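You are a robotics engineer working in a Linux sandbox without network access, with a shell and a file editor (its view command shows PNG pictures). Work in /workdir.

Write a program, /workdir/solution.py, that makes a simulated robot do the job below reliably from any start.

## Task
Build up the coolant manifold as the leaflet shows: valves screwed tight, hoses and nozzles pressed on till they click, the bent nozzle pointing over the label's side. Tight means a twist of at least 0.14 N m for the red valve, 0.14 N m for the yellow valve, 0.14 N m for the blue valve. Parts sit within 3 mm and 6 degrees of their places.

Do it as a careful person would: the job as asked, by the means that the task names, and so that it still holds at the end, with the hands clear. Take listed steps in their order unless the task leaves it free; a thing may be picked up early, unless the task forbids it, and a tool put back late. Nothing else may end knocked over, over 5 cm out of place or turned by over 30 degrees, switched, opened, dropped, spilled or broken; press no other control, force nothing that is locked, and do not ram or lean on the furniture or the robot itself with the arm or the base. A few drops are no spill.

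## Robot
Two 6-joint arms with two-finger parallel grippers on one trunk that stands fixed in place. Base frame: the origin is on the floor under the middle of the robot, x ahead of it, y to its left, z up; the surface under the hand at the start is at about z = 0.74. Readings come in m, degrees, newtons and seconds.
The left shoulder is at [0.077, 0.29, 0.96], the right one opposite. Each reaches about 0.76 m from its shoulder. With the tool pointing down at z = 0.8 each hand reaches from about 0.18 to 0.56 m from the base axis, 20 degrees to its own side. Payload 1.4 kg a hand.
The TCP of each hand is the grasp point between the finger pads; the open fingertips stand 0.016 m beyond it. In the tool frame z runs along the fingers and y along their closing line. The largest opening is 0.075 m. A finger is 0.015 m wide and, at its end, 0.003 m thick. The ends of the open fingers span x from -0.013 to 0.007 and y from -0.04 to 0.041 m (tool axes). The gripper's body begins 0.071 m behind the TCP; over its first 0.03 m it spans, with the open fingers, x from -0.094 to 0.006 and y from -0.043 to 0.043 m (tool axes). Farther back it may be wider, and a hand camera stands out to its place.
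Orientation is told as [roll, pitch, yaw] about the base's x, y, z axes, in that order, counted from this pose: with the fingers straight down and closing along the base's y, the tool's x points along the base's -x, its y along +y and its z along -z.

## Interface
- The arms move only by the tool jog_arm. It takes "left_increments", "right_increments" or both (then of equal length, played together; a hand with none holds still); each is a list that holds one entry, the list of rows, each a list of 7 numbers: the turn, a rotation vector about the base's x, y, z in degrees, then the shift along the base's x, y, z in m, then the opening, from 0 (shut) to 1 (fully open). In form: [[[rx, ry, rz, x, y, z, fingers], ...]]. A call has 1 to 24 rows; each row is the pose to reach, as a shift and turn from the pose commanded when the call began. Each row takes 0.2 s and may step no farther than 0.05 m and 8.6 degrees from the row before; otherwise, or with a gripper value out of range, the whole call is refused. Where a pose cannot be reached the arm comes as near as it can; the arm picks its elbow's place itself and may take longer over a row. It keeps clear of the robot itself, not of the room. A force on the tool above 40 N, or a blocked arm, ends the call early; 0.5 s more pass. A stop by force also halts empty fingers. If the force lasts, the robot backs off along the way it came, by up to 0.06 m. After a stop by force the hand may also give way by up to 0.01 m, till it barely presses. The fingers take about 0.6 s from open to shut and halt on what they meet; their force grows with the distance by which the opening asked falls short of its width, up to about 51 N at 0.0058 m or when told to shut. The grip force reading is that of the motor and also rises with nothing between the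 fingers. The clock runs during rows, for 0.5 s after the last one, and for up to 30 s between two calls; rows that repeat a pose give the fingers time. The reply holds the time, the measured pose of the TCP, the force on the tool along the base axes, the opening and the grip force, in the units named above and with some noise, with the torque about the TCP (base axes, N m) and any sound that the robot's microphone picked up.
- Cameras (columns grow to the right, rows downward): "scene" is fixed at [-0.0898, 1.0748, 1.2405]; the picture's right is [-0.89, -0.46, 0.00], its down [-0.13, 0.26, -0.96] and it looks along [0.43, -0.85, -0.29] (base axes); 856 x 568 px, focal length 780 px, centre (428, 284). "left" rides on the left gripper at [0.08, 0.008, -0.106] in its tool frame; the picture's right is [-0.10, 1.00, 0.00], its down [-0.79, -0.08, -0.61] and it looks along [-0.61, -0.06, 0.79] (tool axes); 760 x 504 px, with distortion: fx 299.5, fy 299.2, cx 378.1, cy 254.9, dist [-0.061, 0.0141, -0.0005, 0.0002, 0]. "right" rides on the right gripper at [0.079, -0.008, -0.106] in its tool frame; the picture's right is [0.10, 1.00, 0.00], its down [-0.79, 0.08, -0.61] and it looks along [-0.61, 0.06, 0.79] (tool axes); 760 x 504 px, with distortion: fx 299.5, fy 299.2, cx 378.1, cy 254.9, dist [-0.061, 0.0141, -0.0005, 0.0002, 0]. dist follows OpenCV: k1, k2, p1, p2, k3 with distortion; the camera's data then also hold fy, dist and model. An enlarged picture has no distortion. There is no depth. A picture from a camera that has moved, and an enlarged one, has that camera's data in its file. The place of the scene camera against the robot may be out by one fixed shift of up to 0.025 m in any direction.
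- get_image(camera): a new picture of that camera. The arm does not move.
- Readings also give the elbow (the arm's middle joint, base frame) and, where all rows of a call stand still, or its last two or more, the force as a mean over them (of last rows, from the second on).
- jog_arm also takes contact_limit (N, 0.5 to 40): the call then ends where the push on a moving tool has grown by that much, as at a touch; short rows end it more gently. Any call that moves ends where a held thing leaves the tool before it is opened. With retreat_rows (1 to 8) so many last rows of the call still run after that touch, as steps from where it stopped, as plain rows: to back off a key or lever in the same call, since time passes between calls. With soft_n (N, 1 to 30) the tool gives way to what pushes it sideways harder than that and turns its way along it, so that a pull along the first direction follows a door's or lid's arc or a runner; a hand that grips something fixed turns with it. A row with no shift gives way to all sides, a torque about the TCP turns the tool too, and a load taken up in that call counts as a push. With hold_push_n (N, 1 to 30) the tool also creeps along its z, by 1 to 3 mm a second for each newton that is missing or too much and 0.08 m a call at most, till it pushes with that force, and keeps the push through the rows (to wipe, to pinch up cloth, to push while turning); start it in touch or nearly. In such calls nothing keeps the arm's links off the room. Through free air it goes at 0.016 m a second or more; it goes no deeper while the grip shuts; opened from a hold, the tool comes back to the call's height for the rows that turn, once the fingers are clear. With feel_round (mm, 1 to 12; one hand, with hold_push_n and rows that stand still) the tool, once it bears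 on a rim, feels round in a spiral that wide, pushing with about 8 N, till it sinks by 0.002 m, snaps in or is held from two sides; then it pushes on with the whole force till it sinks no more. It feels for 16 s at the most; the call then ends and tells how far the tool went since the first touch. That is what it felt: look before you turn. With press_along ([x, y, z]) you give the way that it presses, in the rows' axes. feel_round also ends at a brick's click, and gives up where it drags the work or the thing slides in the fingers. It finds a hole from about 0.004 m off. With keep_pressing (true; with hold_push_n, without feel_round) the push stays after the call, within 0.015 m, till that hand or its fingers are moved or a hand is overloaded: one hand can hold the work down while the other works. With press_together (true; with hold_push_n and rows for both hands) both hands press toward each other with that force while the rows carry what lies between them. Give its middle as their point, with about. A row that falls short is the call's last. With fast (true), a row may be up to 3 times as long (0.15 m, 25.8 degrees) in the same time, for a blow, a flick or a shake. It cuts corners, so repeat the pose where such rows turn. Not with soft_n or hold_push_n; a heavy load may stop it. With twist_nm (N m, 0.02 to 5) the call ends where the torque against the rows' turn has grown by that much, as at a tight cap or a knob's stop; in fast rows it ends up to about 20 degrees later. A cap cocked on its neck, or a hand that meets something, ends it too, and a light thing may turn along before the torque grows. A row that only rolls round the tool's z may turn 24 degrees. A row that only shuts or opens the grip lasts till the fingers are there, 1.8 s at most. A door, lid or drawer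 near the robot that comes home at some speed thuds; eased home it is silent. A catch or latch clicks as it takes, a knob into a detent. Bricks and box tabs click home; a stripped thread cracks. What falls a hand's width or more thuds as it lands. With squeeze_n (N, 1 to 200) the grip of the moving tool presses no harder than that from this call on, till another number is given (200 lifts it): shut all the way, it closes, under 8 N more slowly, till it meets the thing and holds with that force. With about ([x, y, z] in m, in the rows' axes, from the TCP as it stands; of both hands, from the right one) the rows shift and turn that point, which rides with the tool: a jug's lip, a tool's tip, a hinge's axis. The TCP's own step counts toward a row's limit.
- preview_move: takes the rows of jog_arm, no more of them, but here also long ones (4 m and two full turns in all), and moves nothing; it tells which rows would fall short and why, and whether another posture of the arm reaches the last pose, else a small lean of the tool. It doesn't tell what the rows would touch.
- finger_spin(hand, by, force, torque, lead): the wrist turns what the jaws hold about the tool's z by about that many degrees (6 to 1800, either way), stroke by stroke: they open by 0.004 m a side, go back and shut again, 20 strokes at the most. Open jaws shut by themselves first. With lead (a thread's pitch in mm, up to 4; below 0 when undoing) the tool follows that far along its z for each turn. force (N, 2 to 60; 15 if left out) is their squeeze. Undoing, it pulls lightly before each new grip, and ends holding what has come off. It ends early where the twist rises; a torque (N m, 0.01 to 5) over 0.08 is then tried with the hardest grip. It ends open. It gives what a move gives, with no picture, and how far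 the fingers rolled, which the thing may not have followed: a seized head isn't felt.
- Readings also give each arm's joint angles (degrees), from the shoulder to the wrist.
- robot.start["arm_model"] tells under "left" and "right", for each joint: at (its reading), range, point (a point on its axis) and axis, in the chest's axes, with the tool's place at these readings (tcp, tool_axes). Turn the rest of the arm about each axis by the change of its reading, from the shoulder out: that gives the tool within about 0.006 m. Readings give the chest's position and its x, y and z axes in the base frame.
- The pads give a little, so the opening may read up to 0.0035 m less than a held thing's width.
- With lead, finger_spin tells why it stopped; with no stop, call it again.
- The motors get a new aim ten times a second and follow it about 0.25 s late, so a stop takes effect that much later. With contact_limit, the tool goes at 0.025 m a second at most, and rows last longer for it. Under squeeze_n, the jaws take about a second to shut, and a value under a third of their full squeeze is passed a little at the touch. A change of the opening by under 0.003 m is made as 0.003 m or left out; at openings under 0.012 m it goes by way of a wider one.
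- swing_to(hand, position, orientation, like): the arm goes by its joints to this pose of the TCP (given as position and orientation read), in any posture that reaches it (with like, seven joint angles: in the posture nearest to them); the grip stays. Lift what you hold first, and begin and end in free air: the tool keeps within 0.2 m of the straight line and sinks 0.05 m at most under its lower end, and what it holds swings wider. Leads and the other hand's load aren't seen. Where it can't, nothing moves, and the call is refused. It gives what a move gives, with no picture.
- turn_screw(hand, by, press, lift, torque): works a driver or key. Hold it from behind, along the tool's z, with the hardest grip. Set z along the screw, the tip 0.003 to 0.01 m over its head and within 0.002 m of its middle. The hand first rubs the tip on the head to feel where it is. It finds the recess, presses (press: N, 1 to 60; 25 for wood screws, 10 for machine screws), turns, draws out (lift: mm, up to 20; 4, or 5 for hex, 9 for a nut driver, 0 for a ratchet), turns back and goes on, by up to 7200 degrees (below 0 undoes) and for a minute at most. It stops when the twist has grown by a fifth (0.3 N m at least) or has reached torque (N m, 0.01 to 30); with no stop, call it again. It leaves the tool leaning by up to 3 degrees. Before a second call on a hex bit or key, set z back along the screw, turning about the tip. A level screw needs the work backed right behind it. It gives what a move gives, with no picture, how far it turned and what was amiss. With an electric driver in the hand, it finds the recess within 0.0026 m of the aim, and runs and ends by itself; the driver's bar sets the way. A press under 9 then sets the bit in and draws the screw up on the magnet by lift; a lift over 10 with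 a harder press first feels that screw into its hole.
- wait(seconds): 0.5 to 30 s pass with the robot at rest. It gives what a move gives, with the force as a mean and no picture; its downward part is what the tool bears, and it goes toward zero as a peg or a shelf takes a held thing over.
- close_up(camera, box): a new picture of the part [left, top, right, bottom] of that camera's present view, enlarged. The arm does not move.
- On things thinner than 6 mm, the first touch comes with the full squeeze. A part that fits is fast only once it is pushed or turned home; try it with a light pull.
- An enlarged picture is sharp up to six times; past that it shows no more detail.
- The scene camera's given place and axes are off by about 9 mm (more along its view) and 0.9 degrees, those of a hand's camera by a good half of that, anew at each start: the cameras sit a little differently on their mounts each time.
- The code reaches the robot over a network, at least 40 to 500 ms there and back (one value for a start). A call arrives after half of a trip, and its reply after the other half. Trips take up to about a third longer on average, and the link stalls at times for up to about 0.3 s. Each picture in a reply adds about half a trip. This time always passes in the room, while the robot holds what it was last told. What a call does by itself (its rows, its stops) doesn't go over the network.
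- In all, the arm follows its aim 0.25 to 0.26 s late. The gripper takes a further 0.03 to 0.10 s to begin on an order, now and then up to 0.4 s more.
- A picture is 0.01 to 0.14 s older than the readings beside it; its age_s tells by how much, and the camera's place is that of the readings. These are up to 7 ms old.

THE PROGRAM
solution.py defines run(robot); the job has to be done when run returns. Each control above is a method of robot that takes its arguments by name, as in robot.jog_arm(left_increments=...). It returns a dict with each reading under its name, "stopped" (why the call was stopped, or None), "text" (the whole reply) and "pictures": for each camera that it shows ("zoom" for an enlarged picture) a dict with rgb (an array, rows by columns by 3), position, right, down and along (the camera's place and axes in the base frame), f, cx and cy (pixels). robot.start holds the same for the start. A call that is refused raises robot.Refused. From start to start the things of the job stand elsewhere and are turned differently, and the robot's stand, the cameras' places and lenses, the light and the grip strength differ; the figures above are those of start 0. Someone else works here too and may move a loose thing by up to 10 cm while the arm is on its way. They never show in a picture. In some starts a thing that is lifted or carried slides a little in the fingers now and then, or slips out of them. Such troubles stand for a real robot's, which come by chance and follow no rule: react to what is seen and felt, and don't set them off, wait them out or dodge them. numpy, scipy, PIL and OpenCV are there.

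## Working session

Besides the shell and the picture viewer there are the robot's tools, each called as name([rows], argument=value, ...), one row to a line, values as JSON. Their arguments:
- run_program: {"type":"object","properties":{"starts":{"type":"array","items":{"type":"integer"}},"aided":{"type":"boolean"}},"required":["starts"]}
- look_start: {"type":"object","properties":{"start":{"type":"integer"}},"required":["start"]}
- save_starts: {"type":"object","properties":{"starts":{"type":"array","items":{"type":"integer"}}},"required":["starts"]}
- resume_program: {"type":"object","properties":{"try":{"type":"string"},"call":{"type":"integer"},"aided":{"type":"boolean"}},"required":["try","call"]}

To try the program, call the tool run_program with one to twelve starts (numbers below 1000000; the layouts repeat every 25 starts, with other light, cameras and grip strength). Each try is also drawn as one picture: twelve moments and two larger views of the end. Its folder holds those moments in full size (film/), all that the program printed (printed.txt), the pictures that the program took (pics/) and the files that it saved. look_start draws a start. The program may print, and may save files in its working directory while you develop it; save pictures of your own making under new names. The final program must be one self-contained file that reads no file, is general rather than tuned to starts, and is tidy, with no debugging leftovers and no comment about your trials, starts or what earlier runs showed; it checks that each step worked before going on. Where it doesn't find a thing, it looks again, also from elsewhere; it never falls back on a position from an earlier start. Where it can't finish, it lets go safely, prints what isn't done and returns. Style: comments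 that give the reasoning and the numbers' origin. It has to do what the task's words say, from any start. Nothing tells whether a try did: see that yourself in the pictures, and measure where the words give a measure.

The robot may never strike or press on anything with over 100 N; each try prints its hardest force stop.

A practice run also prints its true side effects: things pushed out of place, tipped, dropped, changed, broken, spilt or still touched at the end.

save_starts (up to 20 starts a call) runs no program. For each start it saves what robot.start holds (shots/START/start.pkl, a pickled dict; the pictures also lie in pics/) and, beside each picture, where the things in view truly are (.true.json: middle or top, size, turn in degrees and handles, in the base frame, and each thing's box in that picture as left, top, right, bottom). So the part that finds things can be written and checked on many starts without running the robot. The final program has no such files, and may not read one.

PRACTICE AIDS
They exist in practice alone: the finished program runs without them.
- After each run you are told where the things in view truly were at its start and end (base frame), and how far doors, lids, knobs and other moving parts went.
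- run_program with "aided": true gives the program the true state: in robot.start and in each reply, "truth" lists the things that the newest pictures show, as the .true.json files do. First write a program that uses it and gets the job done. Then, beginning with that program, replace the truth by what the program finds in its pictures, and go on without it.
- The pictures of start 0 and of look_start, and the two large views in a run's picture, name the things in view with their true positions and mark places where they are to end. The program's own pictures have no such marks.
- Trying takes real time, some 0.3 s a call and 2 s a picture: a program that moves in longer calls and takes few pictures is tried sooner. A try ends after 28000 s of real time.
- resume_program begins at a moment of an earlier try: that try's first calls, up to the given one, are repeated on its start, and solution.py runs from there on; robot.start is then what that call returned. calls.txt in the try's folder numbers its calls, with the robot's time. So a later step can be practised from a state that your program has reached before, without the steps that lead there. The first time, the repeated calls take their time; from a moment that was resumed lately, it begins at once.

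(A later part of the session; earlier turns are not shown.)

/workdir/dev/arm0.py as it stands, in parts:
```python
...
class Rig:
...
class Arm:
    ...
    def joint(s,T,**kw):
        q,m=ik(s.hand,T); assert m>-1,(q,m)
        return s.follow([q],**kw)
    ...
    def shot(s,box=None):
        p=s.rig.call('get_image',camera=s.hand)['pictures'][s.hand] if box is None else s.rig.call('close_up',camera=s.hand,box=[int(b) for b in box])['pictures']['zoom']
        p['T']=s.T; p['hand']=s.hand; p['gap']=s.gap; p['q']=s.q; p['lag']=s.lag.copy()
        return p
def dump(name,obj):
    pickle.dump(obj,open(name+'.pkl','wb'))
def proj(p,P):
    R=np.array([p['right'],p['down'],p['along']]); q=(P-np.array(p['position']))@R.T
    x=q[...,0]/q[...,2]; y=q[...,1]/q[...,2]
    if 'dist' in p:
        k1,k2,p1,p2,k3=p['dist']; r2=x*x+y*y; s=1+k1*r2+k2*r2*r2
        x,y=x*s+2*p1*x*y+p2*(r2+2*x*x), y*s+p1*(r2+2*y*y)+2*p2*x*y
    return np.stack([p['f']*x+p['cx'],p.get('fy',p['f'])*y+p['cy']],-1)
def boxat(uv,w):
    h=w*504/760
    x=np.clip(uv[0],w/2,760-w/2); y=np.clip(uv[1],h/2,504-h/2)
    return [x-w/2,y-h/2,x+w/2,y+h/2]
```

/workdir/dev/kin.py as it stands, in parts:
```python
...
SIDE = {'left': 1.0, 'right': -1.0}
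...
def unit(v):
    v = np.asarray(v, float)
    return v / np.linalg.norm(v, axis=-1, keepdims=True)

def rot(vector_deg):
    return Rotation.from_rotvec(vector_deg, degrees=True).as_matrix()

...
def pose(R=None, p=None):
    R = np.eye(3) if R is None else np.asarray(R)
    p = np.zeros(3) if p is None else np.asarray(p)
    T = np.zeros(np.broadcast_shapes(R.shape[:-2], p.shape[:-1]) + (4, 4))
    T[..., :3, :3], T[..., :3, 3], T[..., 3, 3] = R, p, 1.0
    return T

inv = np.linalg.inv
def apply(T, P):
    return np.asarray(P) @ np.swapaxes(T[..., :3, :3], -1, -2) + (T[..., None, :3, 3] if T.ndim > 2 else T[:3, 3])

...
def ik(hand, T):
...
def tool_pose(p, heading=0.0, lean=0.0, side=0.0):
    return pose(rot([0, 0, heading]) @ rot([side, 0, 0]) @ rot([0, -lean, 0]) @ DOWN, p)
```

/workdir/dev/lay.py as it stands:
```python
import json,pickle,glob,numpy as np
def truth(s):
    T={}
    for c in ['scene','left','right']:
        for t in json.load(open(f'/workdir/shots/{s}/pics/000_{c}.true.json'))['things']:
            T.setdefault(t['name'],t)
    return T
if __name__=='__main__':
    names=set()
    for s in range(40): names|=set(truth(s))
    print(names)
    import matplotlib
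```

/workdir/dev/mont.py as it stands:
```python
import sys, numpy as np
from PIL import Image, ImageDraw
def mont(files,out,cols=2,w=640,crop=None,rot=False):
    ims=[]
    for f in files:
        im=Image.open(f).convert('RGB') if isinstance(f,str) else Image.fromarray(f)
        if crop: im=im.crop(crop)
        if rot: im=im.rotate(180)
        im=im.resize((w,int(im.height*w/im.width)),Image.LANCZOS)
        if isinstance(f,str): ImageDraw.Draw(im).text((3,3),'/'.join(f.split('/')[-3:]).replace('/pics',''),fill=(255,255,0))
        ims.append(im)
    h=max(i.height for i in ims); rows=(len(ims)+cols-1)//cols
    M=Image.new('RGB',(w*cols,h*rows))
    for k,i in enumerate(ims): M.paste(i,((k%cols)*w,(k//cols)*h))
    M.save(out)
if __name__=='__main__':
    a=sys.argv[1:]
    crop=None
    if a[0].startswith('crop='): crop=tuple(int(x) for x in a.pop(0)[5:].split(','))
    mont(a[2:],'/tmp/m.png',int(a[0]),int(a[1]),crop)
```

```bash
cd /workdir; python3 - <<'EOF'
import pickle,numpy as np,glob
np.set_printoptions(precision=2,suppress=True,linewidth=200)
L=pickle.load(open(sorted(glob.glob('runs/*/log.pkl'))[-1],'rb'))
for h in ['left','right']:
  X=[l for l in L if l[0]==h]
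  lag=np.array([l[4]-l[6] for l in X]); mv=np.array([l[6]-l[5] for l in X]); md=np.array([l[1] for l in X]); e=np.array([l[2] for l in X])
  for m in range(4):
    s=''
    for j in range(6):
        ok=(md==m)&(mv[:,j]*np.sign(e[:,j])>0.1)
        a=lag[ok&(e[:,j]>0),j]; b=lag[ok&(e[:,j]<0),j]
        s+=' | %.2f sd%.2f n%d'%((a.mean()-b.mean())/2, np.sqrt((((a-a.mean())**2).sum()+((b-b.mean())**2).sum())/max(1,len(a)+len(b)-2)),ok.sum()) if len(a) and len(b) else ' | ---'
    print(h,m,s)
for l in L[20:32]: print(l[1],'e',l[2],'moved',l[6]-l[5],'lag',l[4]-l[6])
EOF
```

```text
left 0  | 0.30 sd0.16 n9 | --- | 1.06 sd0.11 n7 | 1.38 sd0.32 n10 | 1.24 sd0.22 n12 | 0.94 sd0.16 n12
left 1  | 0.35 sd0.10 n11 | --- | 1.02 sd0.15 n6 | 1.17 sd0.20 n11 | 1.18 sd0.21 n12 | 0.75 sd0.16 n11
left 2  | 0.30 sd0.12 n10 | 0.79 sd0.17 n5 | 0.97 sd0.17 n6 | 1.10 sd0.29 n12 | 1.11 sd0.21 n12 | 0.62 sd0.15 n12
left 3  | 0.29 sd0.12 n12 | 0.86 sd0.34 n8 | 1.02 sd0.12 n8 | 1.12 sd0.19 n11 | 1.09 sd0.16 n11 | 0.84 sd0.16 n12
right 0  | 0.28 sd0.12 n7 | 0.60 sd0.19 n5 | 0.87 sd0.21 n5 | 1.21 sd0.26 n10 | 1.22 sd0.19 n12 | 1.02 sd0.15 n11
right 1  | 0.42 sd0.18 n11 | 0.69 sd0.27 n5 | 0.86 sd0.22 n7 | 1.16 sd0.14 n12 | 1.13 sd0.14 n12 | 0.95 sd0.16 n11
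right 2  | 0.33 sd0.22 n11 | 0.55 sd0.13 n7 | 0.97 sd0.19 n7 | 1.15 sd0.17 n12 | 1.16 sd0.17 n11 | 0.85 sd0.16 n10
right 3  | 0.34 sd0.22 n9 | 0.69 sd0.16 n7 | 0.83 sd0.21 n11 | 0.94 sd0.12 n12 | 1.17 sd0.09 n12 | 0.91 sd0.15 n12
0 e [ 0.24  0.25  0.03 -1.14 -0.11 -0.62] moved [ 0.03  0.19  0.12 -0.86 -0.54 -1.05] lag [ 0.34  1.72  0.48 -0.65 -1.22 -0.95]
1 e [-0.43  0.08 -0.23 -0.82 -0.83  0.21] moved [-0.6   0.01  0.02 -1.66 -0.82  0.26] lag [-0.29  1.79 -1.37  0.18 -1.24  1.01]
2 e [ 0.11  0.4  -0.01  0.83  1.12  0.92] moved [ 0.4   0.2  -0.07  1.1   1.24  1.15] lag [ 0.22  1.98 -1.3   2.41  1.04  0.78]
3 e [-0.71  0.37  0.14  0.34  0.3   0.31] moved [-0.83  0.13  0.12  0.45  0.58  0.34] lag [-0.46  2.22  0.31  2.29  0.76  0.74]
0 e [ 0.1  -0.11 -0.76 -0.09 -0.64  0.86] moved [ 0.32 -0.07 -0.52  0.07 -0.6   0.68] lag [ 0.12  0.78 -1.53 -0.36 -1.69  0.92]
1 e [-0.09  0.03 -0.34 -0.41 -0.01 -1.19] moved [-0.39  0.11 -0.19 -0.94 -0.36 -1.52] lag [-0.38  2.1  -1.68  0.17 -1.34 -0.75]
2 e [ 0.09 -0.03 -0.47 -1.92  0.41 -0.24] moved [ 0.3   0.13 -0.85 -1.75  0.62 -0.35] lag [ 0.21  0.54 -1.31  0.    0.85 -0.64]
3 e [-0.16 -0.07  0.73 -0.04  0.07 -1.19] moved [-0.32 -0.1   0.6  -0.27  0.24 -0.96] lag [-0.43  0.56  0.42  0.23  0.68 -0.87]
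0 e [0.49 0.28 0.43 0.04 0.73 0.3 ] moved [0.51 0.13 0.31 0.38 0.34 0.29] lag [0.35 2.11 0.53 2.39 1.07 1.14]
1 e [ 0.18 -0.05 -0.59  0.82 -1.55 -0.19] moved [ 0.15 -0.06 -0.06  0.8  -1.59 -0.35] lag [ 0.38  0.73 -1.6   2.41 -1.29 -0.71]
2 e [-0.06 -0.31  0.25 -0.16 -0.35  0.42] moved [-0.23 -0.05  0.03 -0.51 -0.52  1.12] lag [-0.25  0.46  0.22  0.26 -1.12  0.59]
3 e [-0.14  0.42  0.14 -0.38 -1.56 -1.05] moved [-0.12  0.12 -0.   -0.34 -1.17 -1.4 ] lag [-0.27  2.16  0.36  0.22 -1.51 -1.05]
```

```bash
cd /workdir; cat > dev/e5.py <<'EOF'
CAM=np.array([0.08,0,-0.106])
def centre_on(p,uv):
    im=cv2.GaussianBlur(p['rgb'],(0,0),1).astype(float); s=im.sum(2)+1
    g=(im[...,1]-np.maximum(im[...,0],im[...,2]))/s
    m=((g<0.02)|(im[...,2]/s<0.16)).astype(np.uint8)
    n,lab,st,c=cv2.connectedComponentsWithStats(m)
    ok=[i for i in range(1,n) if 150<st[i,4]<9000]
    if not ok: return uv
    i=min(ok,key=lambda i:np.linalg.norm(c[i]-uv))
    if np.linalg.norm(c[i]-uv)>50: return uv
    return np.array([st[i,0]+st[i,2]/2,st[i,1]+st[i,3]/2])
def view(A,P,heading,back,dist):
    # camera at dist from P, 'back' degrees from overhead
    for lean in (0,10,20,30,40):
        T=tool_pose(P,heading,lean)
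        c=P+rot([0,0,heading])@np.array([-np.sin(np.radians(back)),0,np.cos(np.radians(back))])*dist
        T[:3,3]=c-T[:3,:3]@CAM
        if ik(A.hand,T)[1]>2 and T[2,3]>0.80: return T
def run(robot):
    rig=Rig(robot); log=[]; truth={t['name']:t for t in robot.start['truth']}
    home={h:tool_pose([0.28,0.35*SIDE[h],0.98]) for h in SIDE}
    for h in SIDE: rig.arms[h].joint(home[h])
    for name in ['red valve','jet nozzle','bent nozzle','short jointed hose','fan nozzle']:
        P=np.array(truth[name]['centre']); A=rig.arms['left' if P[1]>0 else 'right']
        base=np.degrees(np.arctan2(P[1]-0.3*SIDE[A.hand],P[0]-0.06))
        for hd,back in [(0,0),(80,0),(0,40),(-70,30),(70,30),(0,55)]:
            T=view(A,P,base+hd,back,0.185)
            if T is None: continue
            A.joint(T); p=A.shot(); z=A.shot(boxat(centre_on(p,proj(p,P)),150)); log.append((name,truth[name],p,z))
        A.joint(home[A.hand])
    A=rig.arms['left']; P=np.array([0.49,-0.1,0.77])
    for h in SIDE:
      A=rig.arms[h]
      for hd,back,d in [(0,30,0.2),(-40*SIDE[h],10,0.2),(-80*SIDE[h],40,0.2),(0,60,0.2),(30*SIDE[h],30,0.22)]:
        T=view(A,P,hd,back,d)
        if T is None: continue
        A.joint(T); p=A.shot(); z=A.shot(boxat(proj(p,P),420)); log.append(('manifold',None,p,z))
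      A.joint(home[h])
    dump('log',log)
EOF
cat dev/kin.py dev/arm0.py dev/e5.py > solution.py; python3 dev/mock.py 11 2>&1 | tail -3
```

```text
mock ok
```

run_program(starts=[11], aided=true)

```text
start 11: the program ran to its end; ended at 143 s after 120 calls; force stops 0; side effects: none; picture: runs/012_start11/film.png
truly, at the start (base frame, m): red valve middle [0.402, 0.259, 0.753], turned 76.0 degrees; long jointed hose middle [0.56, -0.505, 0.798], turned -58.0 degrees; jet nozzle middle [0.42, -0.053, 0.748], turned 58.0 degrees; yellow valve middle [0.559, 0.09, 0.753], turned -78.0 degrees; short jointed hose middle [0.364, -0.287, 0.751], turned 119.0 degrees; fan nozzle middle [0.276, -0.499, 0.749], turned 144.0 degrees; blue valve middle [0.62, 0.157, 0.753], turned 64.0 degrees; medium jointed hose middle [0.557, -0.264, 0.751], turned 159.0 degrees; bent nozzle middle [0.363, -0.192, 0.749], turned 76.0 degrees; valve block middle [0.47, 0.13, 0.748], turned -90.0 degrees; hose board middle [0.528, -0.454, 0.751], turned -58.0 degrees; scrap tray middle [0.46, 0.36, 0.754], turned -90.0 degrees
truly, at the end (base frame, m): red valve middle [0.402, 0.259, 0.753], turned 76.0 degrees; long jointed hose middle [0.56, -0.505, 0.798], turned -58.0 degrees; jet nozzle middle [0.42, -0.053, 0.748], turned 58.0 degrees; yellow valve middle [0.559, 0.09, 0.753], turned -78.0 degrees; short jointed hose middle [0.364, -0.287, 0.751], turned 119.0 degrees; fan nozzle middle [0.276, -0.499, 0.749], turned 144.0 degrees; blue valve middle [0.62, 0.157, 0.753], turned 64.0 degrees; medium jointed hose middle [0.557, -0.264, 0.751], turned 159.0 degrees; bent nozzle middle [0.363, -0.192, 0.749], turned 76.0 degrees; scrap tray middle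 [0.46, 0.36, 0.754], turned -90.0 degrees; hose board middle [0.528, -0.454, 0.751], turned -58.0 degrees; valve block middle [0.47, 0.13, 0.748], turned -90.0 degrees
```

```bash
cd /workdir; D=$(ls -d runs/* | tail -1); echo $D; rm -f /tmp/m.png; cd $D/pics &&  python3 /workdir/dev/mont.py 6 250 $(ls *zoom.png)
```

```text
runs/012_start11
```

View /tmp/m.png

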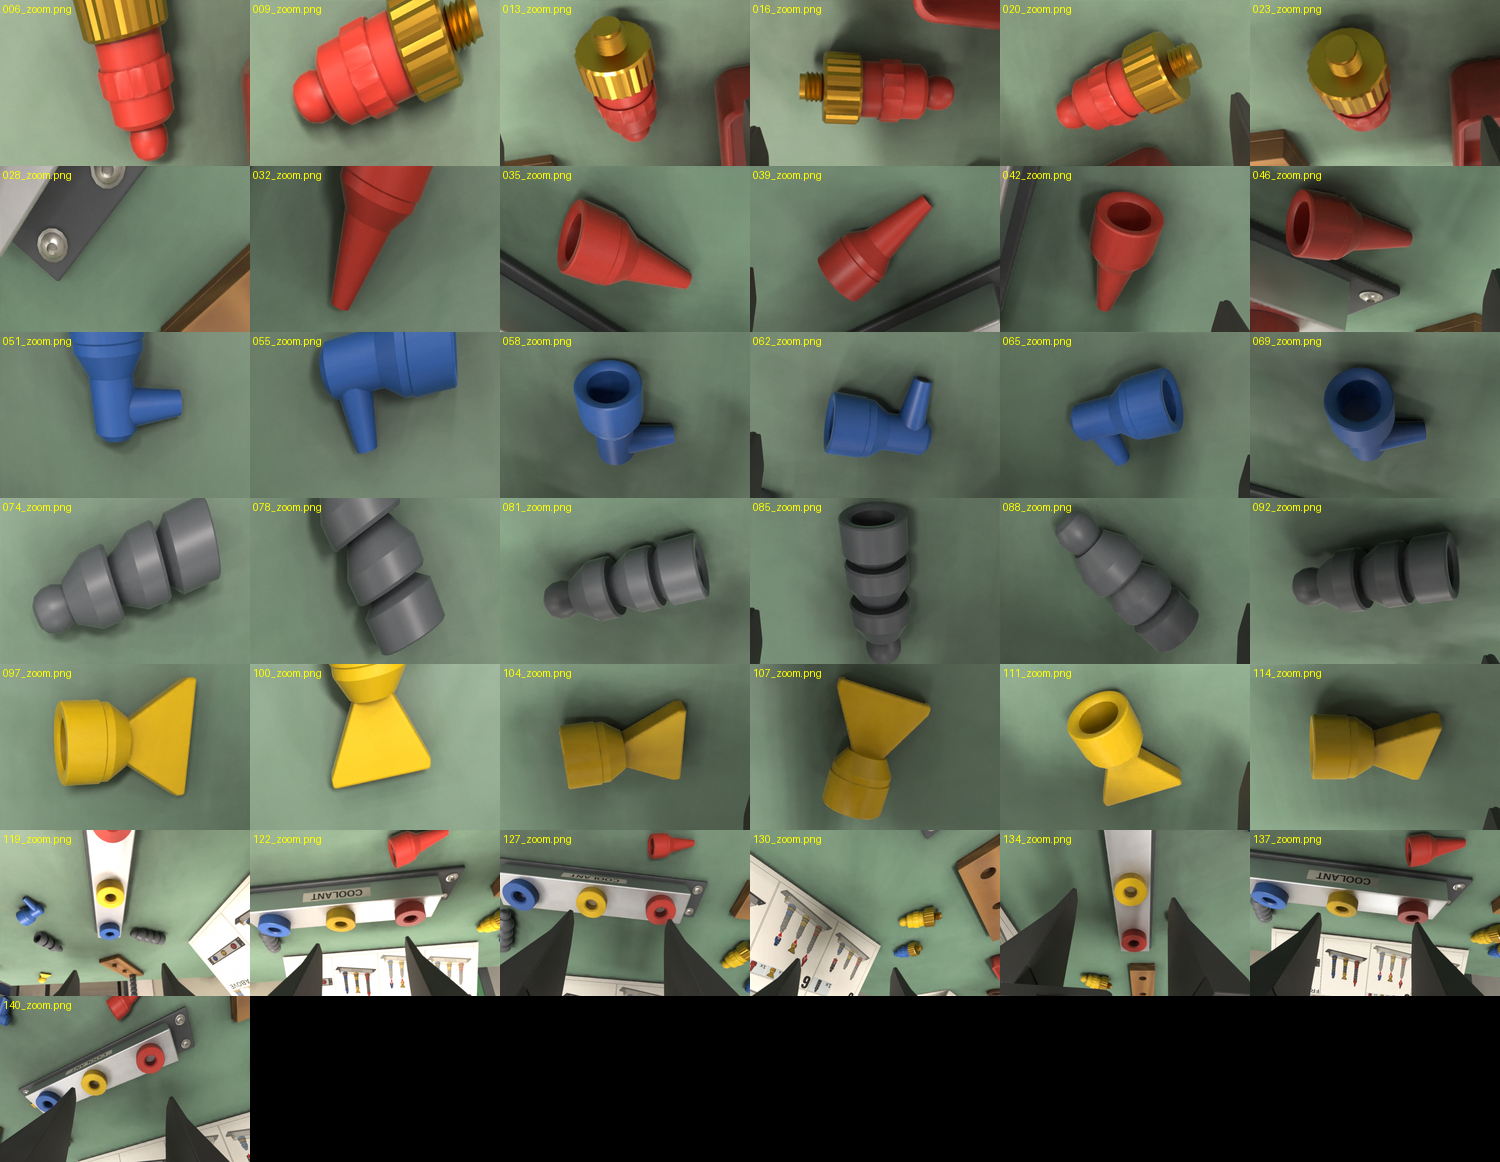

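```bash
cd /workdir; cat > dev/rect.py <<'EOF'
import sys; sys.path.insert(0,'/workdir/dev')
from kin import *
from PIL import Image, ImageDraw
L=pickle.load(open('/workdir/runs/012_start11/log.pkl','rb'))
def ray(p,uv): return unit(np.array([(uv[0]-p['cx'])/p['f'],(uv[1]-p['cy'])/p['f'],1])@np.array([p['right'],p['down'],p['along']]))
out=[]
for i,a,b,length in [(3,(800-750,87),(954-750,93),61),(9,(834-750,282-166),(927-750,199-166),45),(15,(829-750,422-332),(932-750,433-332),38),(20,(705-500,565-498),(545-500,602-498),60),(26,(563-500,757-664),(685-500,740-664),43)]:
    z=L[i][3]; k=760/250
    r0,r1=ray(z,np.array(a)*k),ray(z,np.array(b)*k)
    m=unit(r0+r1); ex=unit(r1-r0); ey=np.cross(m,ex); D=length/1000/np.linalg.norm(r1-r0)
    S=11
    X,Y=np.meshgrid((np.arange(760)/S-3-length/2)/1000,(np.arange(400)/S-(24 if i==15 else 18))/1000)
    P=(m*D+X[...,None]*ex+Y[...,None]*ey)@np.array([z['right'],z['down'],z['along']]).T
    im=cv2.remap(z['rgb'],(P[...,0]/P[...,2]*z['f']+z['cx']).astype('f'),(P[...,1]/P[...,2]*z['f']+z['cy']).astype('f'),cv2.INTER_CUBIC)
    I=Image.fromarray(im); d=ImageDraw.Draw(I)
    y0=(24 if i==15 else 18)
    for x in range(0,66,5):
        d.text(((x+3)*S,2),str(x),fill='white')
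        for y in range(-20,21,5): d.ellipse([(x+3)*S-1,(y+y0)*S-1,(x+3)*S+1,(y+y0)*S+1],fill='cyan')
    out.append(np.array(I)); print(L[i][0],D,np.linalg.norm(np.array(L[i][1]['centre'])-z['position']))
from mont import mont
out.append(L[32][3]['rgb'][:400])
mont(out,'/tmp/m.png',2,760)
EOF
rm -f /tmp/m.png; python3 dev/rect.py
```

```text
red valve 0.20038367192115522 0.19133389663099423
jet nozzle 0.18382417099891438 0.19677939424645047
bent nozzle 0.18392712730724353 0.1906340997828038
short jointed hose 0.18581306738529962 0.18758691318959328
fan nozzle 0.1751731019537571 0.1858583869509256
```

View /tmp/m.png

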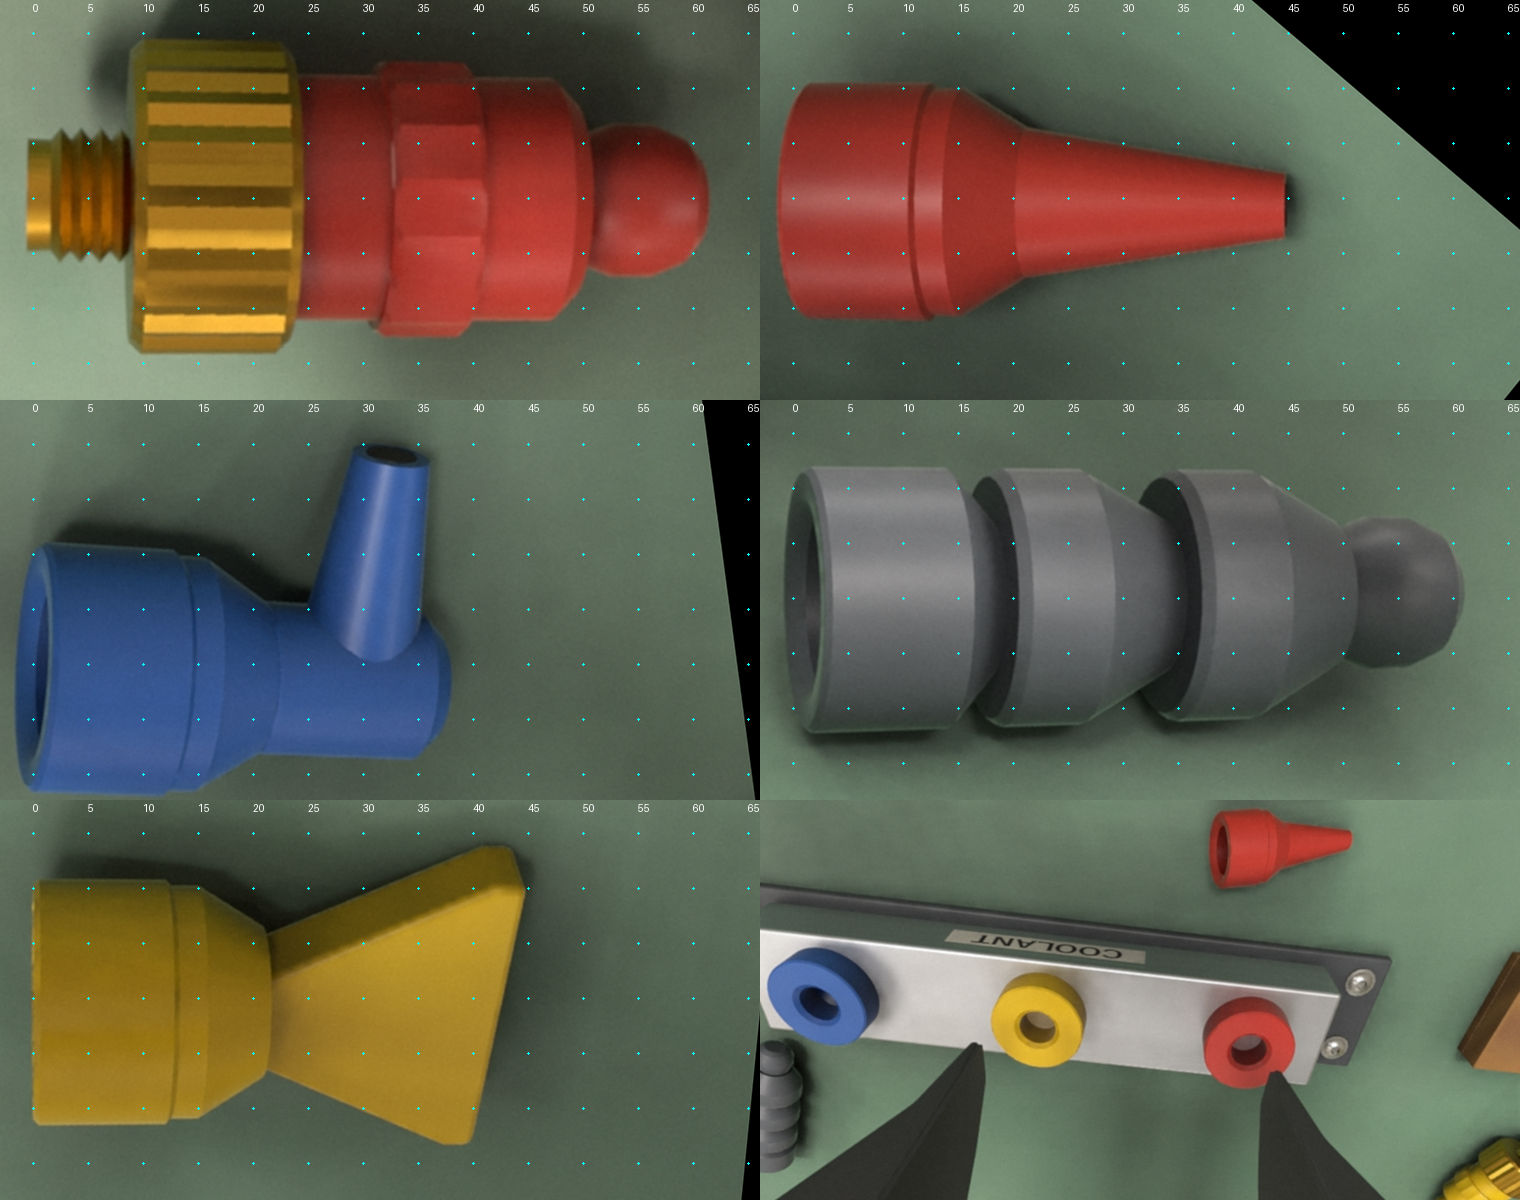

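```bash
cd /workdir; cat > dev/colstat.py <<'EOF'
import sys; sys.path.insert(0,'/workdir/dev')
from lay import *
import cv2
from PIL import Image, ImageDraw
np.set_printoptions(precision=2,suppress=True,linewidth=200)
H=np.zeros((2,500,600)); tabs=[]
for s in range(40):
    d=pickle.load(open(f'/workdir/shots/{s}/start.pkl','rb'))
    for c in ['left','right','scene']:
        im=cv2.GaussianBlur(d['pictures'][c]['rgb'].astype('f'),(0,0),0.8)+4
        l=np.log(im); u=l[...,0]-l[...,1]; v=l[...,2]-l[...,1]
        g=(u<-0.12)&(v<-0.03)&(u>-0.7)&(v>-0.5)&(im[...,1]>50)
        t=np.array([np.median(u[g]),np.median(v[g])]); tabs.append(np.r_[t,np.median(im[...,1][g]),g.mean()])
        if c=='scene': continue
        for th in json.load(open(f'/workdir/shots/{s}/pics/000_{c}.true.json'))['things']:
            if 'box' not in th or th['name'] in('leaflet','scrap tray'): continue
            x0,y0,x1,y1=np.maximum(th['box'],0)
            for k,tt in enumerate([0*t,t-[-0.3,-0.2]]):
                H[k]+=np.histogram2d(v[y0:y1,x0:x1].ravel()-tt[1],u[y0:y1,x0:x1].ravel()-tt[0],(500,600),((-2.5,1.25),(-1.5,2)))[0]
tabs=np.array(tabs)
for k in range(3): print(np.percentile(tabs[k::3],[0,10,50,90,100],axis=0).T)
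I=Image.fromarray(np.hstack([cv2.applyColorMap(np.clip(np.log1p(cv2.GaussianBlur(h,(0,0),1.5))*55,0,255).astype('u1'),cv2.COLORMAP_INFERNO)[...,::-1] for h in H])); d=ImageDraw.Draw(I)
for k in (0,1):
  for a in np.arange(-1,2,.5):
    for b in np.arange(-2,1.1,.5): d.text((k*600+(a+1.5)/3.5*600-2,(b+2.5)/3.75*500-5),'+' if (a or b) else 'O',fill='cyan')
I.save('/tmp/m.png')
EOF
rm -f /tmp/m.png; python3 dev/colstat.py; ls -l --time-style=full-iso runs/012_start11/pics/{000_left,140_zoom}.png runs/012_start11/solution.py runs/011_start0/{solution.py,log.pkl}| cut -c30-
```

```text
[[ -0.26  -0.23  -0.17  -0.15  -0.13]
 [ -0.43  -0.24  -0.19  -0.14  -0.11]
 [104.2  112.79 134.71 157.94 183.08]
 [  0.     0.43   0.54   0.59   0.62]]
[[ -0.25  -0.24  -0.18  -0.15  -0.13]
 [ -0.26  -0.25  -0.19  -0.15  -0.1 ]
 [116.39 128.17 145.33 162.39 191.03]
 [  0.24   0.29   0.36   0.54   0.57]]
[[ -0.39  -0.24  -0.18  -0.14  -0.13]
 [ -0.48  -0.28  -0.19  -0.13  -0.11]
 [ 70.55  98.93 119.45 141.12 159.5 ]
 [  0.02   0.1    0.28   0.42   0.53]]
86 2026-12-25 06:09:50.528633595 +0000 runs/011_start0/log.pkl
66 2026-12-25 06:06:26.227478919 +0000 runs/011_start0/solution.py
55 1970-01-01 00:00:00.000000000 +0000 runs/012_start11/pics/000_left.png
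98 1970-01-01 00:00:00.000000000 +0000 runs/012_start11/pics/140_zoom.png
81 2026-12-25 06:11:01.160708532 +0000 runs/012_start11/solution.py
```

View /tmp/m.png

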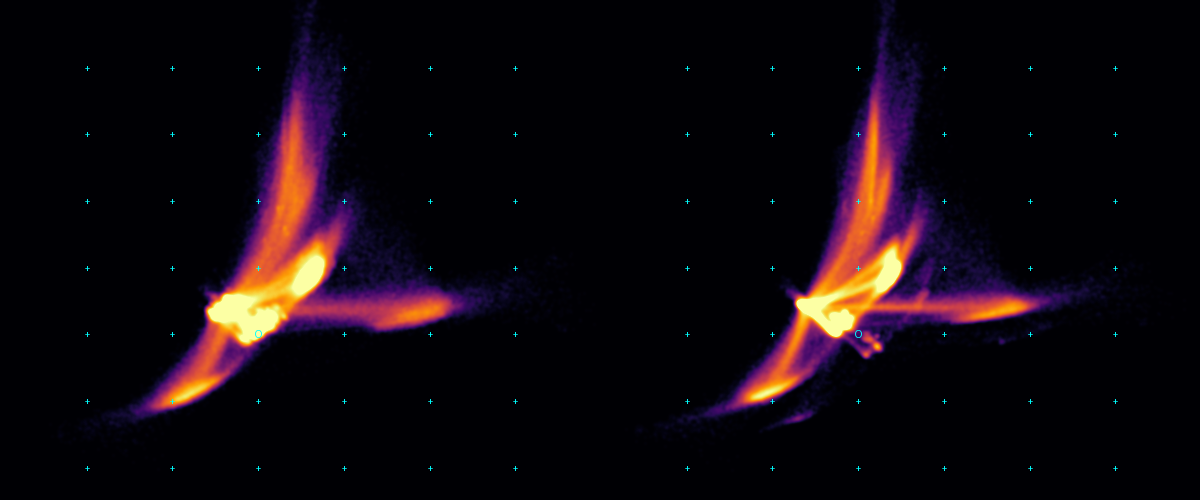

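```bash
cd /workdir; cat > dev/vis.py <<'EOF'
from kin import *
#BEGIN
def ramp(x, zero, one):
    return np.clip((x - zero) / (one - zero), 0.0, 1.0)


def chroma(rgb):
    logs = np.log(rgb + 4.0)
    return logs[..., 0] - logs[..., 1], logs[..., 2] - logs[..., 1]


def likeness(rgb, colour, cast):
    u, v = chroma(rgb)
    u, v = u - cast[0], v - cast[1]
    hue, strength = np.degrees(np.arctan2(v, u)), np.hypot(u, v)
    green = -(0.86 * u + 0.51 * v)
    if colour == 'red':
        return ramp(hue, -40, -28) * ramp(hue, 30, 15) * ramp(strength, 0.2, 0.5)
    if colour == 'yellow':
        return ramp(hue, -115, -100) * ramp(hue, -58, -68) * ramp(strength, 0.35, 0.7)
    if colour == 'brass':
        return ramp(hue, -115, -100) * ramp(hue, -40, -52) * ramp(strength, 0.35, 0.7)
    if colour == 'blue':
        return ramp(hue, 85, 105) * ramp(hue, 170, 150) * ramp(strength, 0.15, 0.35)
    if colour == 'wood':
        return ramp(hue, -76, -68) * ramp(hue, -28, -38) * ramp(strength, 0.15, 0.3) * ramp(strength, 1.3, 1.0)
    if colour == 'bench':
        return ramp(green, 0.09, 0.16) * ramp(np.abs(0.51 * u - 0.86 * v), 0.22, 0.12)
    if colour == 'grey':
        return ramp(green, 0.16, 0.09) * ramp(strength, 0.28, 0.16)
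    return np.ones_like(u)


def colour_cast(rgb):
    smooth = cv2.blur(rgb.astype(np.float32), (3, 3))[::2, ::2]
    u, v = chroma(smooth)
    green = (u < -0.08) & (u > -0.45) & (v < -0.03) & (v > -0.4) & (smooth[..., 1] > 70)
    return np.array([np.median(u[green]) + 0.2, np.median(v[green]) + 0.12])


class Picture:
    def __init__(self, data, cast):
        self.rgb = data['rgb'].astype(np.float32)
        self.smooth = cv2.GaussianBlur(self.rgb, (0, 0), 0.7)
        self.size = np.array(self.rgb.shape[1::-1])
        self.f = np.array([data['f'], data.get('fy', data['f'])])
        self.centre = np.array([data['cx'], data['cy']]) - 0.5
        self.dist = data.get('dist')
        self.cast = cast
        self.maps = {}

    def project(self, P):
        xy = P[..., :2] / np.maximum(P[..., 2:], 0.005)
        if self.dist is not None:
            k1, k2, p1, p2, _ = self.dist
            x, y = xy[..., 0], xy[..., 1]
            r2 = np.minimum(x * x + y * y, 3.0)
            s = 1 + k1 * r2 + k2 * r2 * r2
            xy = np.stack([x * s + 2 * p1 * x * y + p2 * (r2 + 2 * x * x),
                           y * s + 2 * p2 * x * y + p1 * (r2 + 2 * y * y)], -1)
        return xy * self.f + self.centre

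    def ray(self, uv):
        uv = np.asarray(uv, float)
        xy = (uv - self.centre) / self.f
        for _ in range(6):
            P = np.concatenate([xy, np.ones_like(xy[..., :1])], -1)
            xy = xy + (uv - self.project(P)) / self.f
        return P

    def inside(self, uv, border=0):
        return ((uv >= border) & (uv <= self.size - 1 - border)).all(-1)

    def map(self, colour):
        if colour not in self.maps:
            self.maps[colour] = likeness(self.smooth, colour, self.cast).astype(np.float32)
        return self.maps[colour]


def sample(image, uv):
    uv = uv.astype(np.float32)
    return cv2.remap(image, uv[..., 0], uv[..., 1], cv2.INTER_LINEAR, borderMode=cv2.BORDER_REPLICATE)


def lathe(profile_mm, n=32):
    a = np.arange(n) * 2 * np.pi / n
    z, r = np.array(profile_mm, float).T / 1000
    r = r[:, None] * (1 + (1 - np.cos(np.pi / n)) * 2 / 3)
    return np.stack(np.broadcast_arrays(r * np.cos(a), r * np.sin(a), z[:, None]), -1).reshape(-1, 3)


def block(x, y, z):
    return np.array([[a, b, c] for a in x for b in y for c in z], float) / 1000


def placed(body, T):
    return [(apply(T, points), colour) for points, colour in body]


def draw(mask, uv, value=1):
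    hull = cv2.convexHull(np.clip(uv, -4000, 4000).astype(np.float32))
    cv2.fillConvexPoly(mask, np.round(hull * 8).astype(np.int32), value, shift=3)


def silhouette(picture, body, X):
    mask = np.zeros(picture.rgb.shape[:2], np.uint8)
    for points, _ in body:
        P = apply(X, points)
        P = P[P[:, 2] > 0.01]
        if len(P) > 3:
            draw(mask, picture.project(P))
    return mask


def outline(picture, body, X, hidden=None, count=260):
    rims = []
    mask = silhouette(picture, [piece for piece in body if piece[1] != 'metal'], X)
    for points, colour in body:
        P = apply(X, points)
        if colour is None or P[:, 2].min() < 0.02:
            continue
        order = cv2.convexHull((P[:, :2] / P[:, 2:]).astype(np.float32), returnPoints=False).ravel()
        ring = points[np.append(order, order[0])]
        run = np.append(0, np.cumsum(np.linalg.norm(np.diff(picture.project(apply(X, ring)), axis=0), axis=1)))
        rims.append((ring, run, colour))
    spacing = max(2.0, min(8.0, sum(run[-1] for _, run, _ in rims) / count))
    found = [np.zeros((0, 3)), np.zeros((0, 2)), np.zeros(0, 'U6')]
    for ring, run, colour in rims:
        at = np.arange(0.5 * spacing, run[-1], spacing)[:, None] + [0, -1, 1]
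        P = np.stack([np.interp(at, run, ring[:, k], period=run[-1]) for k in range(3)], -1)
        uv = picture.project(apply(X, P.reshape(-1, 3))).reshape(-1, 3, 2)
        along = unit(uv[:, 2] - uv[:, 1] + 1e-9)
        normal = np.stack([along[:, 1], -along[:, 0]], -1)
        keep = picture.inside(uv[:, 0], 4)
        x, y = np.clip(np.round(uv[:, 0] + 2.2 * normal), 0, picture.size - 1).astype(int).T
        keep &= mask[y, x] == 0
        if hidden is not None:
            keep &= hidden[y, x] == 0
        found = [np.concatenate(pair) for pair in zip(found, (P[keep, 0], normal[keep], np.full(keep.sum(), colour, 'U6')))]
    return found


def find_edges(picture, uv, normal, colours, reach):
    steps = np.arange(-reach - 3, reach + 4)
    line = uv[:, None] + steps[:, None] * normal[:, None]
    along = normal[:, None, ::-1] * [1, -1]
    rgb = sum(sample(picture.smooth, line + k * along) for k in (-1, 0, 1)) / 3
    root = np.sqrt(rgb + 10)
    slope = np.linalg.norm(root[:, 2:] - root[:, :-2], axis=2)
    same = np.zeros(line.shape[:2])
    for colour in set(colours):
        same[colours == colour] = likeness(rgb[colours == colour], colour, picture.cast)
    before, here, after = slope[:, 1:-3], slope[:, 2:-2], slope[:, 3:-1]
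    within, beyond = np.maximum(same[:, :-6], same[:, 1:-5]), same[:, 6:]
    plain = np.isin(colours, ('grey', 'metal'))[:, None]
    score = np.minimum(here / 1.2, 1 + here / 20) * (0.03 + within) * (1 - np.where(plain, 0.5, 0.93) * beyond)
    score *= (here >= before) & (here >= after) & (here > 0.22)
    score *= np.exp(-0.5 * (steps[3:-3] / reach) ** 2 * 1.5)
    best = score.argmax(1)
    rows = np.arange(len(best))
    a, b, c = before[rows, best], here[rows, best], after[rows, best]
    shift = steps[3:-3][best] + np.clip(0.5 * (a - c) / np.minimum(a - 2 * b + c, -1e-6), -0.5, 0.5)
    return shift, np.minimum(score[rows, best] * 2.5, 1.0)


def nudge(X, step):
    return X @ pose(Rotation.from_rotvec(step[:3]).as_matrix(), step[3:])


def departure(X0, X):
    D = inv(X0) @ X
    return np.r_[Rotation.from_matrix(D[:3, :3]).as_rotvec(), D[:3, 3]]


def edge_terms(picture, body, X, hidden, reach):
    points, normal, colours = outline(picture, body, X, hidden)
    if not len(points):
        return np.zeros((0, 6)), np.zeros(0), np.zeros(0)
    uv = picture.project(apply(X, points))
    shift, weight = find_edges(picture, uv, normal, colours, reach)
    motions = [np.cross(axis, points) for axis in np.eye(3)] + list(np.eye(3))
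    J = np.stack([((picture.project(apply(X, points + 1e-6 * m)) - uv) * normal).sum(1) / 1e-6 for m in motions], 1)
    return J, shift, weight


def fit(views, body, X, spread, reaches=(12, 8, 5, 3, 3, 3), X0=None):
    X0 = X if X0 is None else X0
    prior = inv(spread)
    for reach in reaches:
        J, shift, weight = (np.concatenate(t) for t in zip(*[edge_terms(p, body, X, h, reach) for p, h in views]))
        step, off = np.zeros(6), departure(X0, X)
        for scale in (reach, reach / 2, max(reach / 4, 0.7), max(reach / 6, 0.6)):
            w = weight / (1 + ((shift - J @ step) / scale) ** 2) ** 2 / max(2.0, reach / 2) ** 2
            H = (J.T * w) @ J + prior
            step = np.linalg.solve(H, (J.T * w) @ shift - prior @ off)
        X = nudge(X, step)
    good = (np.abs(shift - J @ step) < 1.3) & (weight > 0.3)
    return X, inv(H), good.sum() / max(len(good), 20)
#END
def camera_pose(p):
    R=np.array([p['right'],p['down'],p['along']]).T; u,_,v=np.linalg.svd(R)
    return pose(u@v,p['position'])
def overlay(picture,body,X,hidden=None,img=None,reach=3):
    img=picture.rgb.astype('u1').copy() if img is None else img
    P,n,c=outline(picture,body,X,hidden)
    if not len(P): return img
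    uv=picture.project(apply(X,P)); s,w=find_edges(picture,uv,n,c,reach)
    for a,b,ww in zip(uv,s,w): cv2.circle(img,tuple(np.round(a*8).astype(int)),10,(0,255,255) if abs(b)<1.3 and ww>.3 else (255,0,255),-1,shift=3)
    return img
EOF
cat > dev/shapefit.py <<'EOF'
import sys; sys.path.insert(0,'/workdir/dev')
from vis import *
from mont import mont
np.set_printoptions(precision=2,suppress=True,linewidth=200)
L=pickle.load(open('/workdir/runs/012_start11/log.pkl','rb'))
def ball(z,p): return lathe([(z-12,p['b0']),(z-9.5,p['b1']),(z-7,p['b2']),(z-5,p['b3']),(z-2.5,p['b4']),(z-1,p['b5']),(z,p['b6'])])
BALL=dict(b0=5,b1=6.5,b2=7,b3=6.8,b4=5.7,b5=4.4,b6=3)
def valve(p): return [(lathe([(0,p['s']),(2.5,p['s'])]),'brass'),(lathe([(2.5,p['t']),(9,p['t'])]),None),(lathe([(p['k0'],13),(p['k0']+1,p['kr']),(p['k1']-1,p['kr']),(p['k1'],13)]),'brass'),
  (lathe([(p['k1'],11),(p['z1'],p['r']),(p['z2'],p['r2'])]),'red'),(lathe([(p['c0'],p['cr']),(p['c1'],p['cr'])]),'red'),(ball(61,p),'red')]
def hose(p):
    b=[(lathe([(0,p['r0']),(p['z0'],11),(p['z1'],11),(p['z2'],p['r2'])]),'grey')]
    for k in (0,16): b.append((lathe([(k+p['l0'],p['q0']),(k+p['l1'],p['q1']),(k+p['l2'],p['q1']),(k+p['l3'],p['q3'])]),'grey'))
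    return b+[(ball(60,p),'grey')]
def cup(p,c): return [(lathe([(0,p['r0']),(p['z0'],11),(p['z1'],11)]),c),(lathe([(p['z1'],p['r1']),(p['z2'],p['r1']),(p['z3'],p['r3'])]),c)]
CUP=dict(r0=10.3,z0=.7,z1=12,r1=10.4,z2=14.5,z3=20.5,r3=7)
def jet(p): return cup(p,'red')+[(lathe([(p['z3'],p['r3']),(45,p['r4'])]),'red')]
def bent(p): return cup(p,'blue')+[(lathe([(p['z3'],p['r4']),(p['z4'],p['r4']),(38,p['r5'])]),'blue'),(apply(pose(rot([-90,0,0]),[0,0,p['zs']/1000]),lathe([(3,p['s0']),(p['ys'],p['s1'])])),'blue')]
def fan(p): return cup(p,'yellow')+[(np.vstack([block([-p['w0'],p['w0']],[-p['t0'],p['t0']],[20]),block([-p['w1'],p['w1']],[-p['t1'],p['t1']],[p['zz']]),block([-p['w2'],p['w2']],[-p['t1']+.5,p['t1']-.5],[43])]),'yellow')]
S={'red valve':(valve,dict(s=5,t=5.7,k0=9,k1=23,kr=14,z1=47,r=11,z2=49.5,r2=8.5,c0=31,c1=39,cr=12.3,**BALL),61,97),
'short jointed hose':(hose,dict(r0=10.3,z0=.7,z1=12,z2=18,r2=7,l0=17,q0=9.7,l1=18,q1=10.8,l2=25,l3=32.5,q3=6.5,**BALL),60,90),
'jet nozzle':(jet,dict(r4=3,**CUP),45,104),'bent nozzle':(bent,dict(r4=7,z4=35,r5=4,zs=30,s0=5,ys=22,s1=3.2,**CUP),38,100),
'fan nozzle':(fan,dict(w0=5.5,t0=3,w1=16,t1=2.5,zz=42,w2=15.5,**CUP),43,104)}
ims=[]
for name,(F,p0,Ln,tilt) in S.items():
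    V=[]
    for n,t,w,z in L:
        if n!=name: continue
        cast=colour_cast(w['rgb']); pic=Picture(z,cast); C=camera_pose(z); body=F(p0)
        m=np.maximum.reduce([pic.map(c) for _,c in body if c])>0.5
        nn,lab,st,cen=cv2.connectedComponentsWithStats(m.astype('u1'))
        if nn<2: continue
        i=1+st[1:,4].argmax(); best=None
        for hd in range(0,360,10):
          for roll in ([0] if name[:3] not in('ben','fan') else [90] if name[0]=='f' else [15,165]):
            X=inv(C)@pose(rot([0,0,hd])@rot([0,tilt,0])@rot([0,0,roll]),t['centre'])@pose(p=[0,0,-Ln/2000])
            for it in range(2):
                s=silhouette(pic,body,X); M=cv2.moments(s)
                c0=np.array([M['m10'],M['m01']])/M['m00'] if M['m00'] else pic.project(X[:3,3])
                X[:3,3]+=(pic.ray(cen[i])-pic.ray(c0))*X[2,3]
            s=silhouette(pic,body,X)>0; iou=(s&(lab==i)).sum()/(s|(lab==i)).sum()
            if best is None or iou>best[0]: best=(iou,X)
        if best[0]<0.6: continue
        X,_,q=fit([(pic,None)],body,best[1],np.diag([.2]*3+[.01]*3)**2,(25,25,15,10,6,4))
        V.append([pic,X,q])
    p=dict(p0); K=list(p)
    for it in range(12):
        A=[];B=[];W=[]; body=F(p); cloud=np.vstack([b for b,_ in body])
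        D=[np.vstack([b for b,_ in F({**p,k:p[k]+0.01})])-cloud for k in K]
        from scipy.spatial import cKDTree
        for vi,(pic,X,_) in enumerate(V):
            rows=[]
            P,nrm,col=outline(pic,body,X,None); uv=pic.project(apply(X,P))
            J,sh,w=edge_terms(pic,body,X,None,6 if it<4 else 3)
            Js=[]
            for k in K:  # how far each outline point moves with this parameter
                b2=F({**p,k:p[k]+0.05}); ds=[]
                for bb in (body,b2):
                    hs=[cv2.convexHull(pic.project(apply(X,x)).astype('f')) for x,_ in bb]
                    ds.append(np.array([max(cv2.pointPolygonTest(h,tuple(map(float,a)),True) for h in hs) for a in uv]))
                Js.append((ds[1]-ds[0])/0.05)
            a=np.zeros((len(P),len(K)+6*len(V))); a[:,:len(K)]=np.array(Js).T; a[:,len(K)+6*vi:len(K)+6*vi+6]=J
            A.append(a);B.append(sh);W.append(w)
        A,B,W=np.vstack(A),np.concatenate(B),np.concatenate(W); x=np.zeros(A.shape[1])
        pr=np.r_[np.ones(len(K))*3,np.ones(6*len(V))*10]; off=np.r_[[p[k]-p0[k] for k in K],np.zeros(6*len(V))]
        for sc in (3,2,1.2): 
            w=W/(1+((B-A@x)/sc)**2)**2; x=np.linalg.solve((A.T*w)@A+np.diag(pr),(A.T*w)@B-pr*off)
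        for j,k in enumerate(K): p[k]+=x[j]
        for vi,v in enumerate(V): v[1]=nudge(v[1],x[len(K)+6*vi:][:6])
    print(name,len(V),'inl %.2f mad %.2f'%((abs(B-A@x)<1.3).mean(),np.median(abs(B-A@x))),' '.join('%s=%.2f'%kv for kv in p.items()))
    ims+=[overlay(v[0],F(p),v[1]) for v in V[-3:]]
mont(ims,'/tmp/m.png',5,300)
EOF
rm -f /tmp/m.png; time python3 dev/shapefit.py
```

```text
red valve 6 inl 0.90 mad 0.33 s=4.88 t=5.70 k0=9.08 k1=22.81 kr=13.87 z1=46.89 r=11.00 z2=48.92 r2=8.98 c0=31.30 c1=38.50 cr=12.37 b0=4.95 b1=6.51 b2=6.98 b3=6.99 b4=6.22 b5=5.27 b6=3.88
short jointed hose 6 inl 0.65 mad 0.73 r0=9.64 z0=0.84 z1=12.35 z2=16.98 r2=6.04 l0=16.90 q0=10.88 l1=17.70 q1=11.06 l2=24.19 l3=31.93 q3=6.82 b0=5.38 b1=6.37 b2=6.96 b3=7.04 b4=6.26 b5=5.18 b6=3.84
jet nozzle 5 inl 0.94 mad 0.21 r4=2.88 r0=10.26 z0=0.69 z1=12.16 r1=10.51 z2=15.04 z3=20.96 r3=6.88
bent nozzle 6 inl 0.83 mad 0.33 r4=6.92 z4=35.45 r5=3.80 zs=29.51 s0=5.58 ys=21.69 s1=3.34 r0=10.34 z0=0.81 z1=12.10 r1=10.57 z2=14.93 z3=20.85 r3=6.92
fan nozzle 6 inl 0.86 mad 0.17 w0=4.98 t0=3.08 w1=16.03 t1=2.88 zz=40.07 w2=15.59 r0=10.53 z0=0.64 z1=12.23 r1=10.67 z2=14.87 z3=20.90 r3=7.04
real	0m18.498s
user	0m23.819s
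sys	0m0.448s
```

View /tmp/m.png

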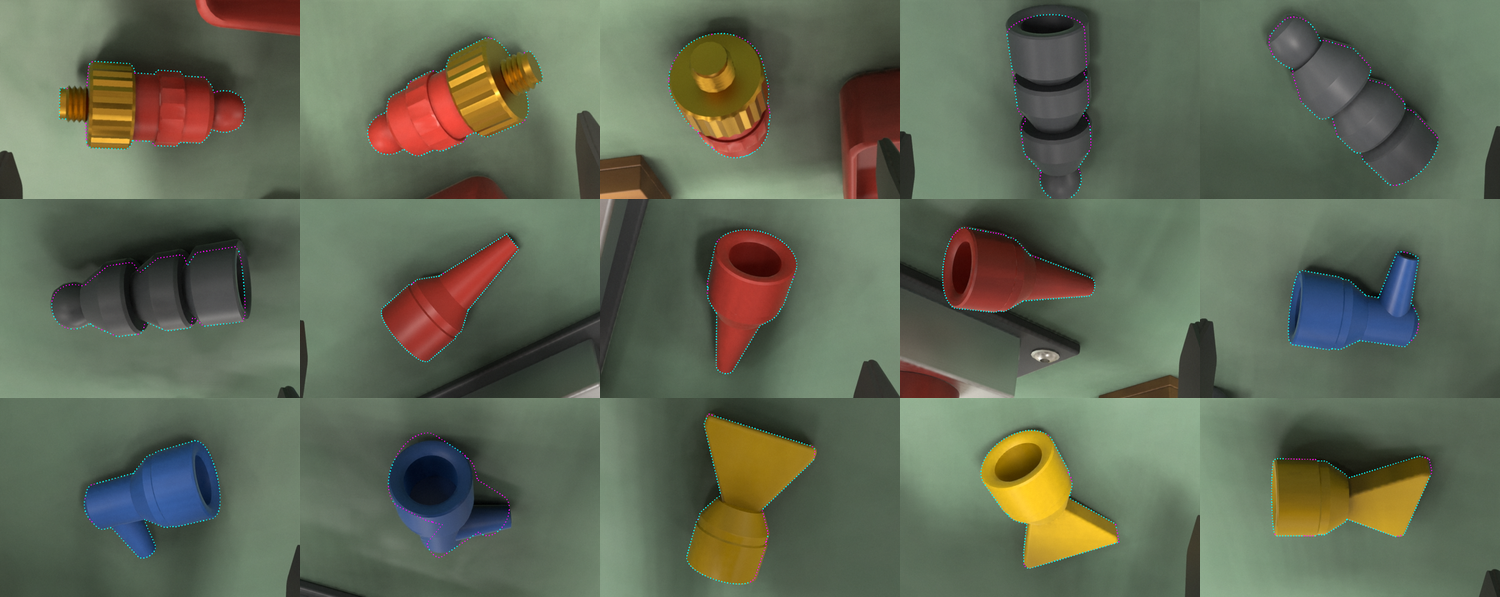

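```bash
cd /workdir; cat > /tmp/a.py <<'EOF'
import sys; sys.path.insert(0,'/workdir/dev')
from vis import *
from mont import mont
L=pickle.load(open('/workdir/runs/012_start11/log.pkl','rb'))
ims=[]
for i in (21,23):
    n,t,w,z=L[i]; cast=colour_cast(w['rgb']); p=Picture(z,cast); u,v=chroma(p.smooth); g=-(0.86*(u-cast[0])+0.51*(v-cast[1]))
    gx,gy=cv2.Sobel(np.sqrt(p.smooth+10),cv2.CV_32F,1,0,ksize=1),cv2.Sobel(np.sqrt(p.smooth+10),cv2.CV_32F,0,1,ksize=1)
    e=np.sqrt((gx**2+gy**2).sum(2))
    ims+=[np.clip(p.rgb*1.8,0,255).astype('u1'),cv2.applyColorMap(np.clip((g+0.1)/0.4*255,0,255).astype('u1'),cv2.COLORMAP_JET)[...,::-1].copy(),cv2.cvtColor(np.clip(e*255,0,255).astype('u1'),cv2.COLOR_GRAY2RGB)]
mont(ims,'/tmp/m.png',3,500)
EOF
rm -f /tmp/m.png; python3 /tmp/a.py
```

```text
(no output)
```

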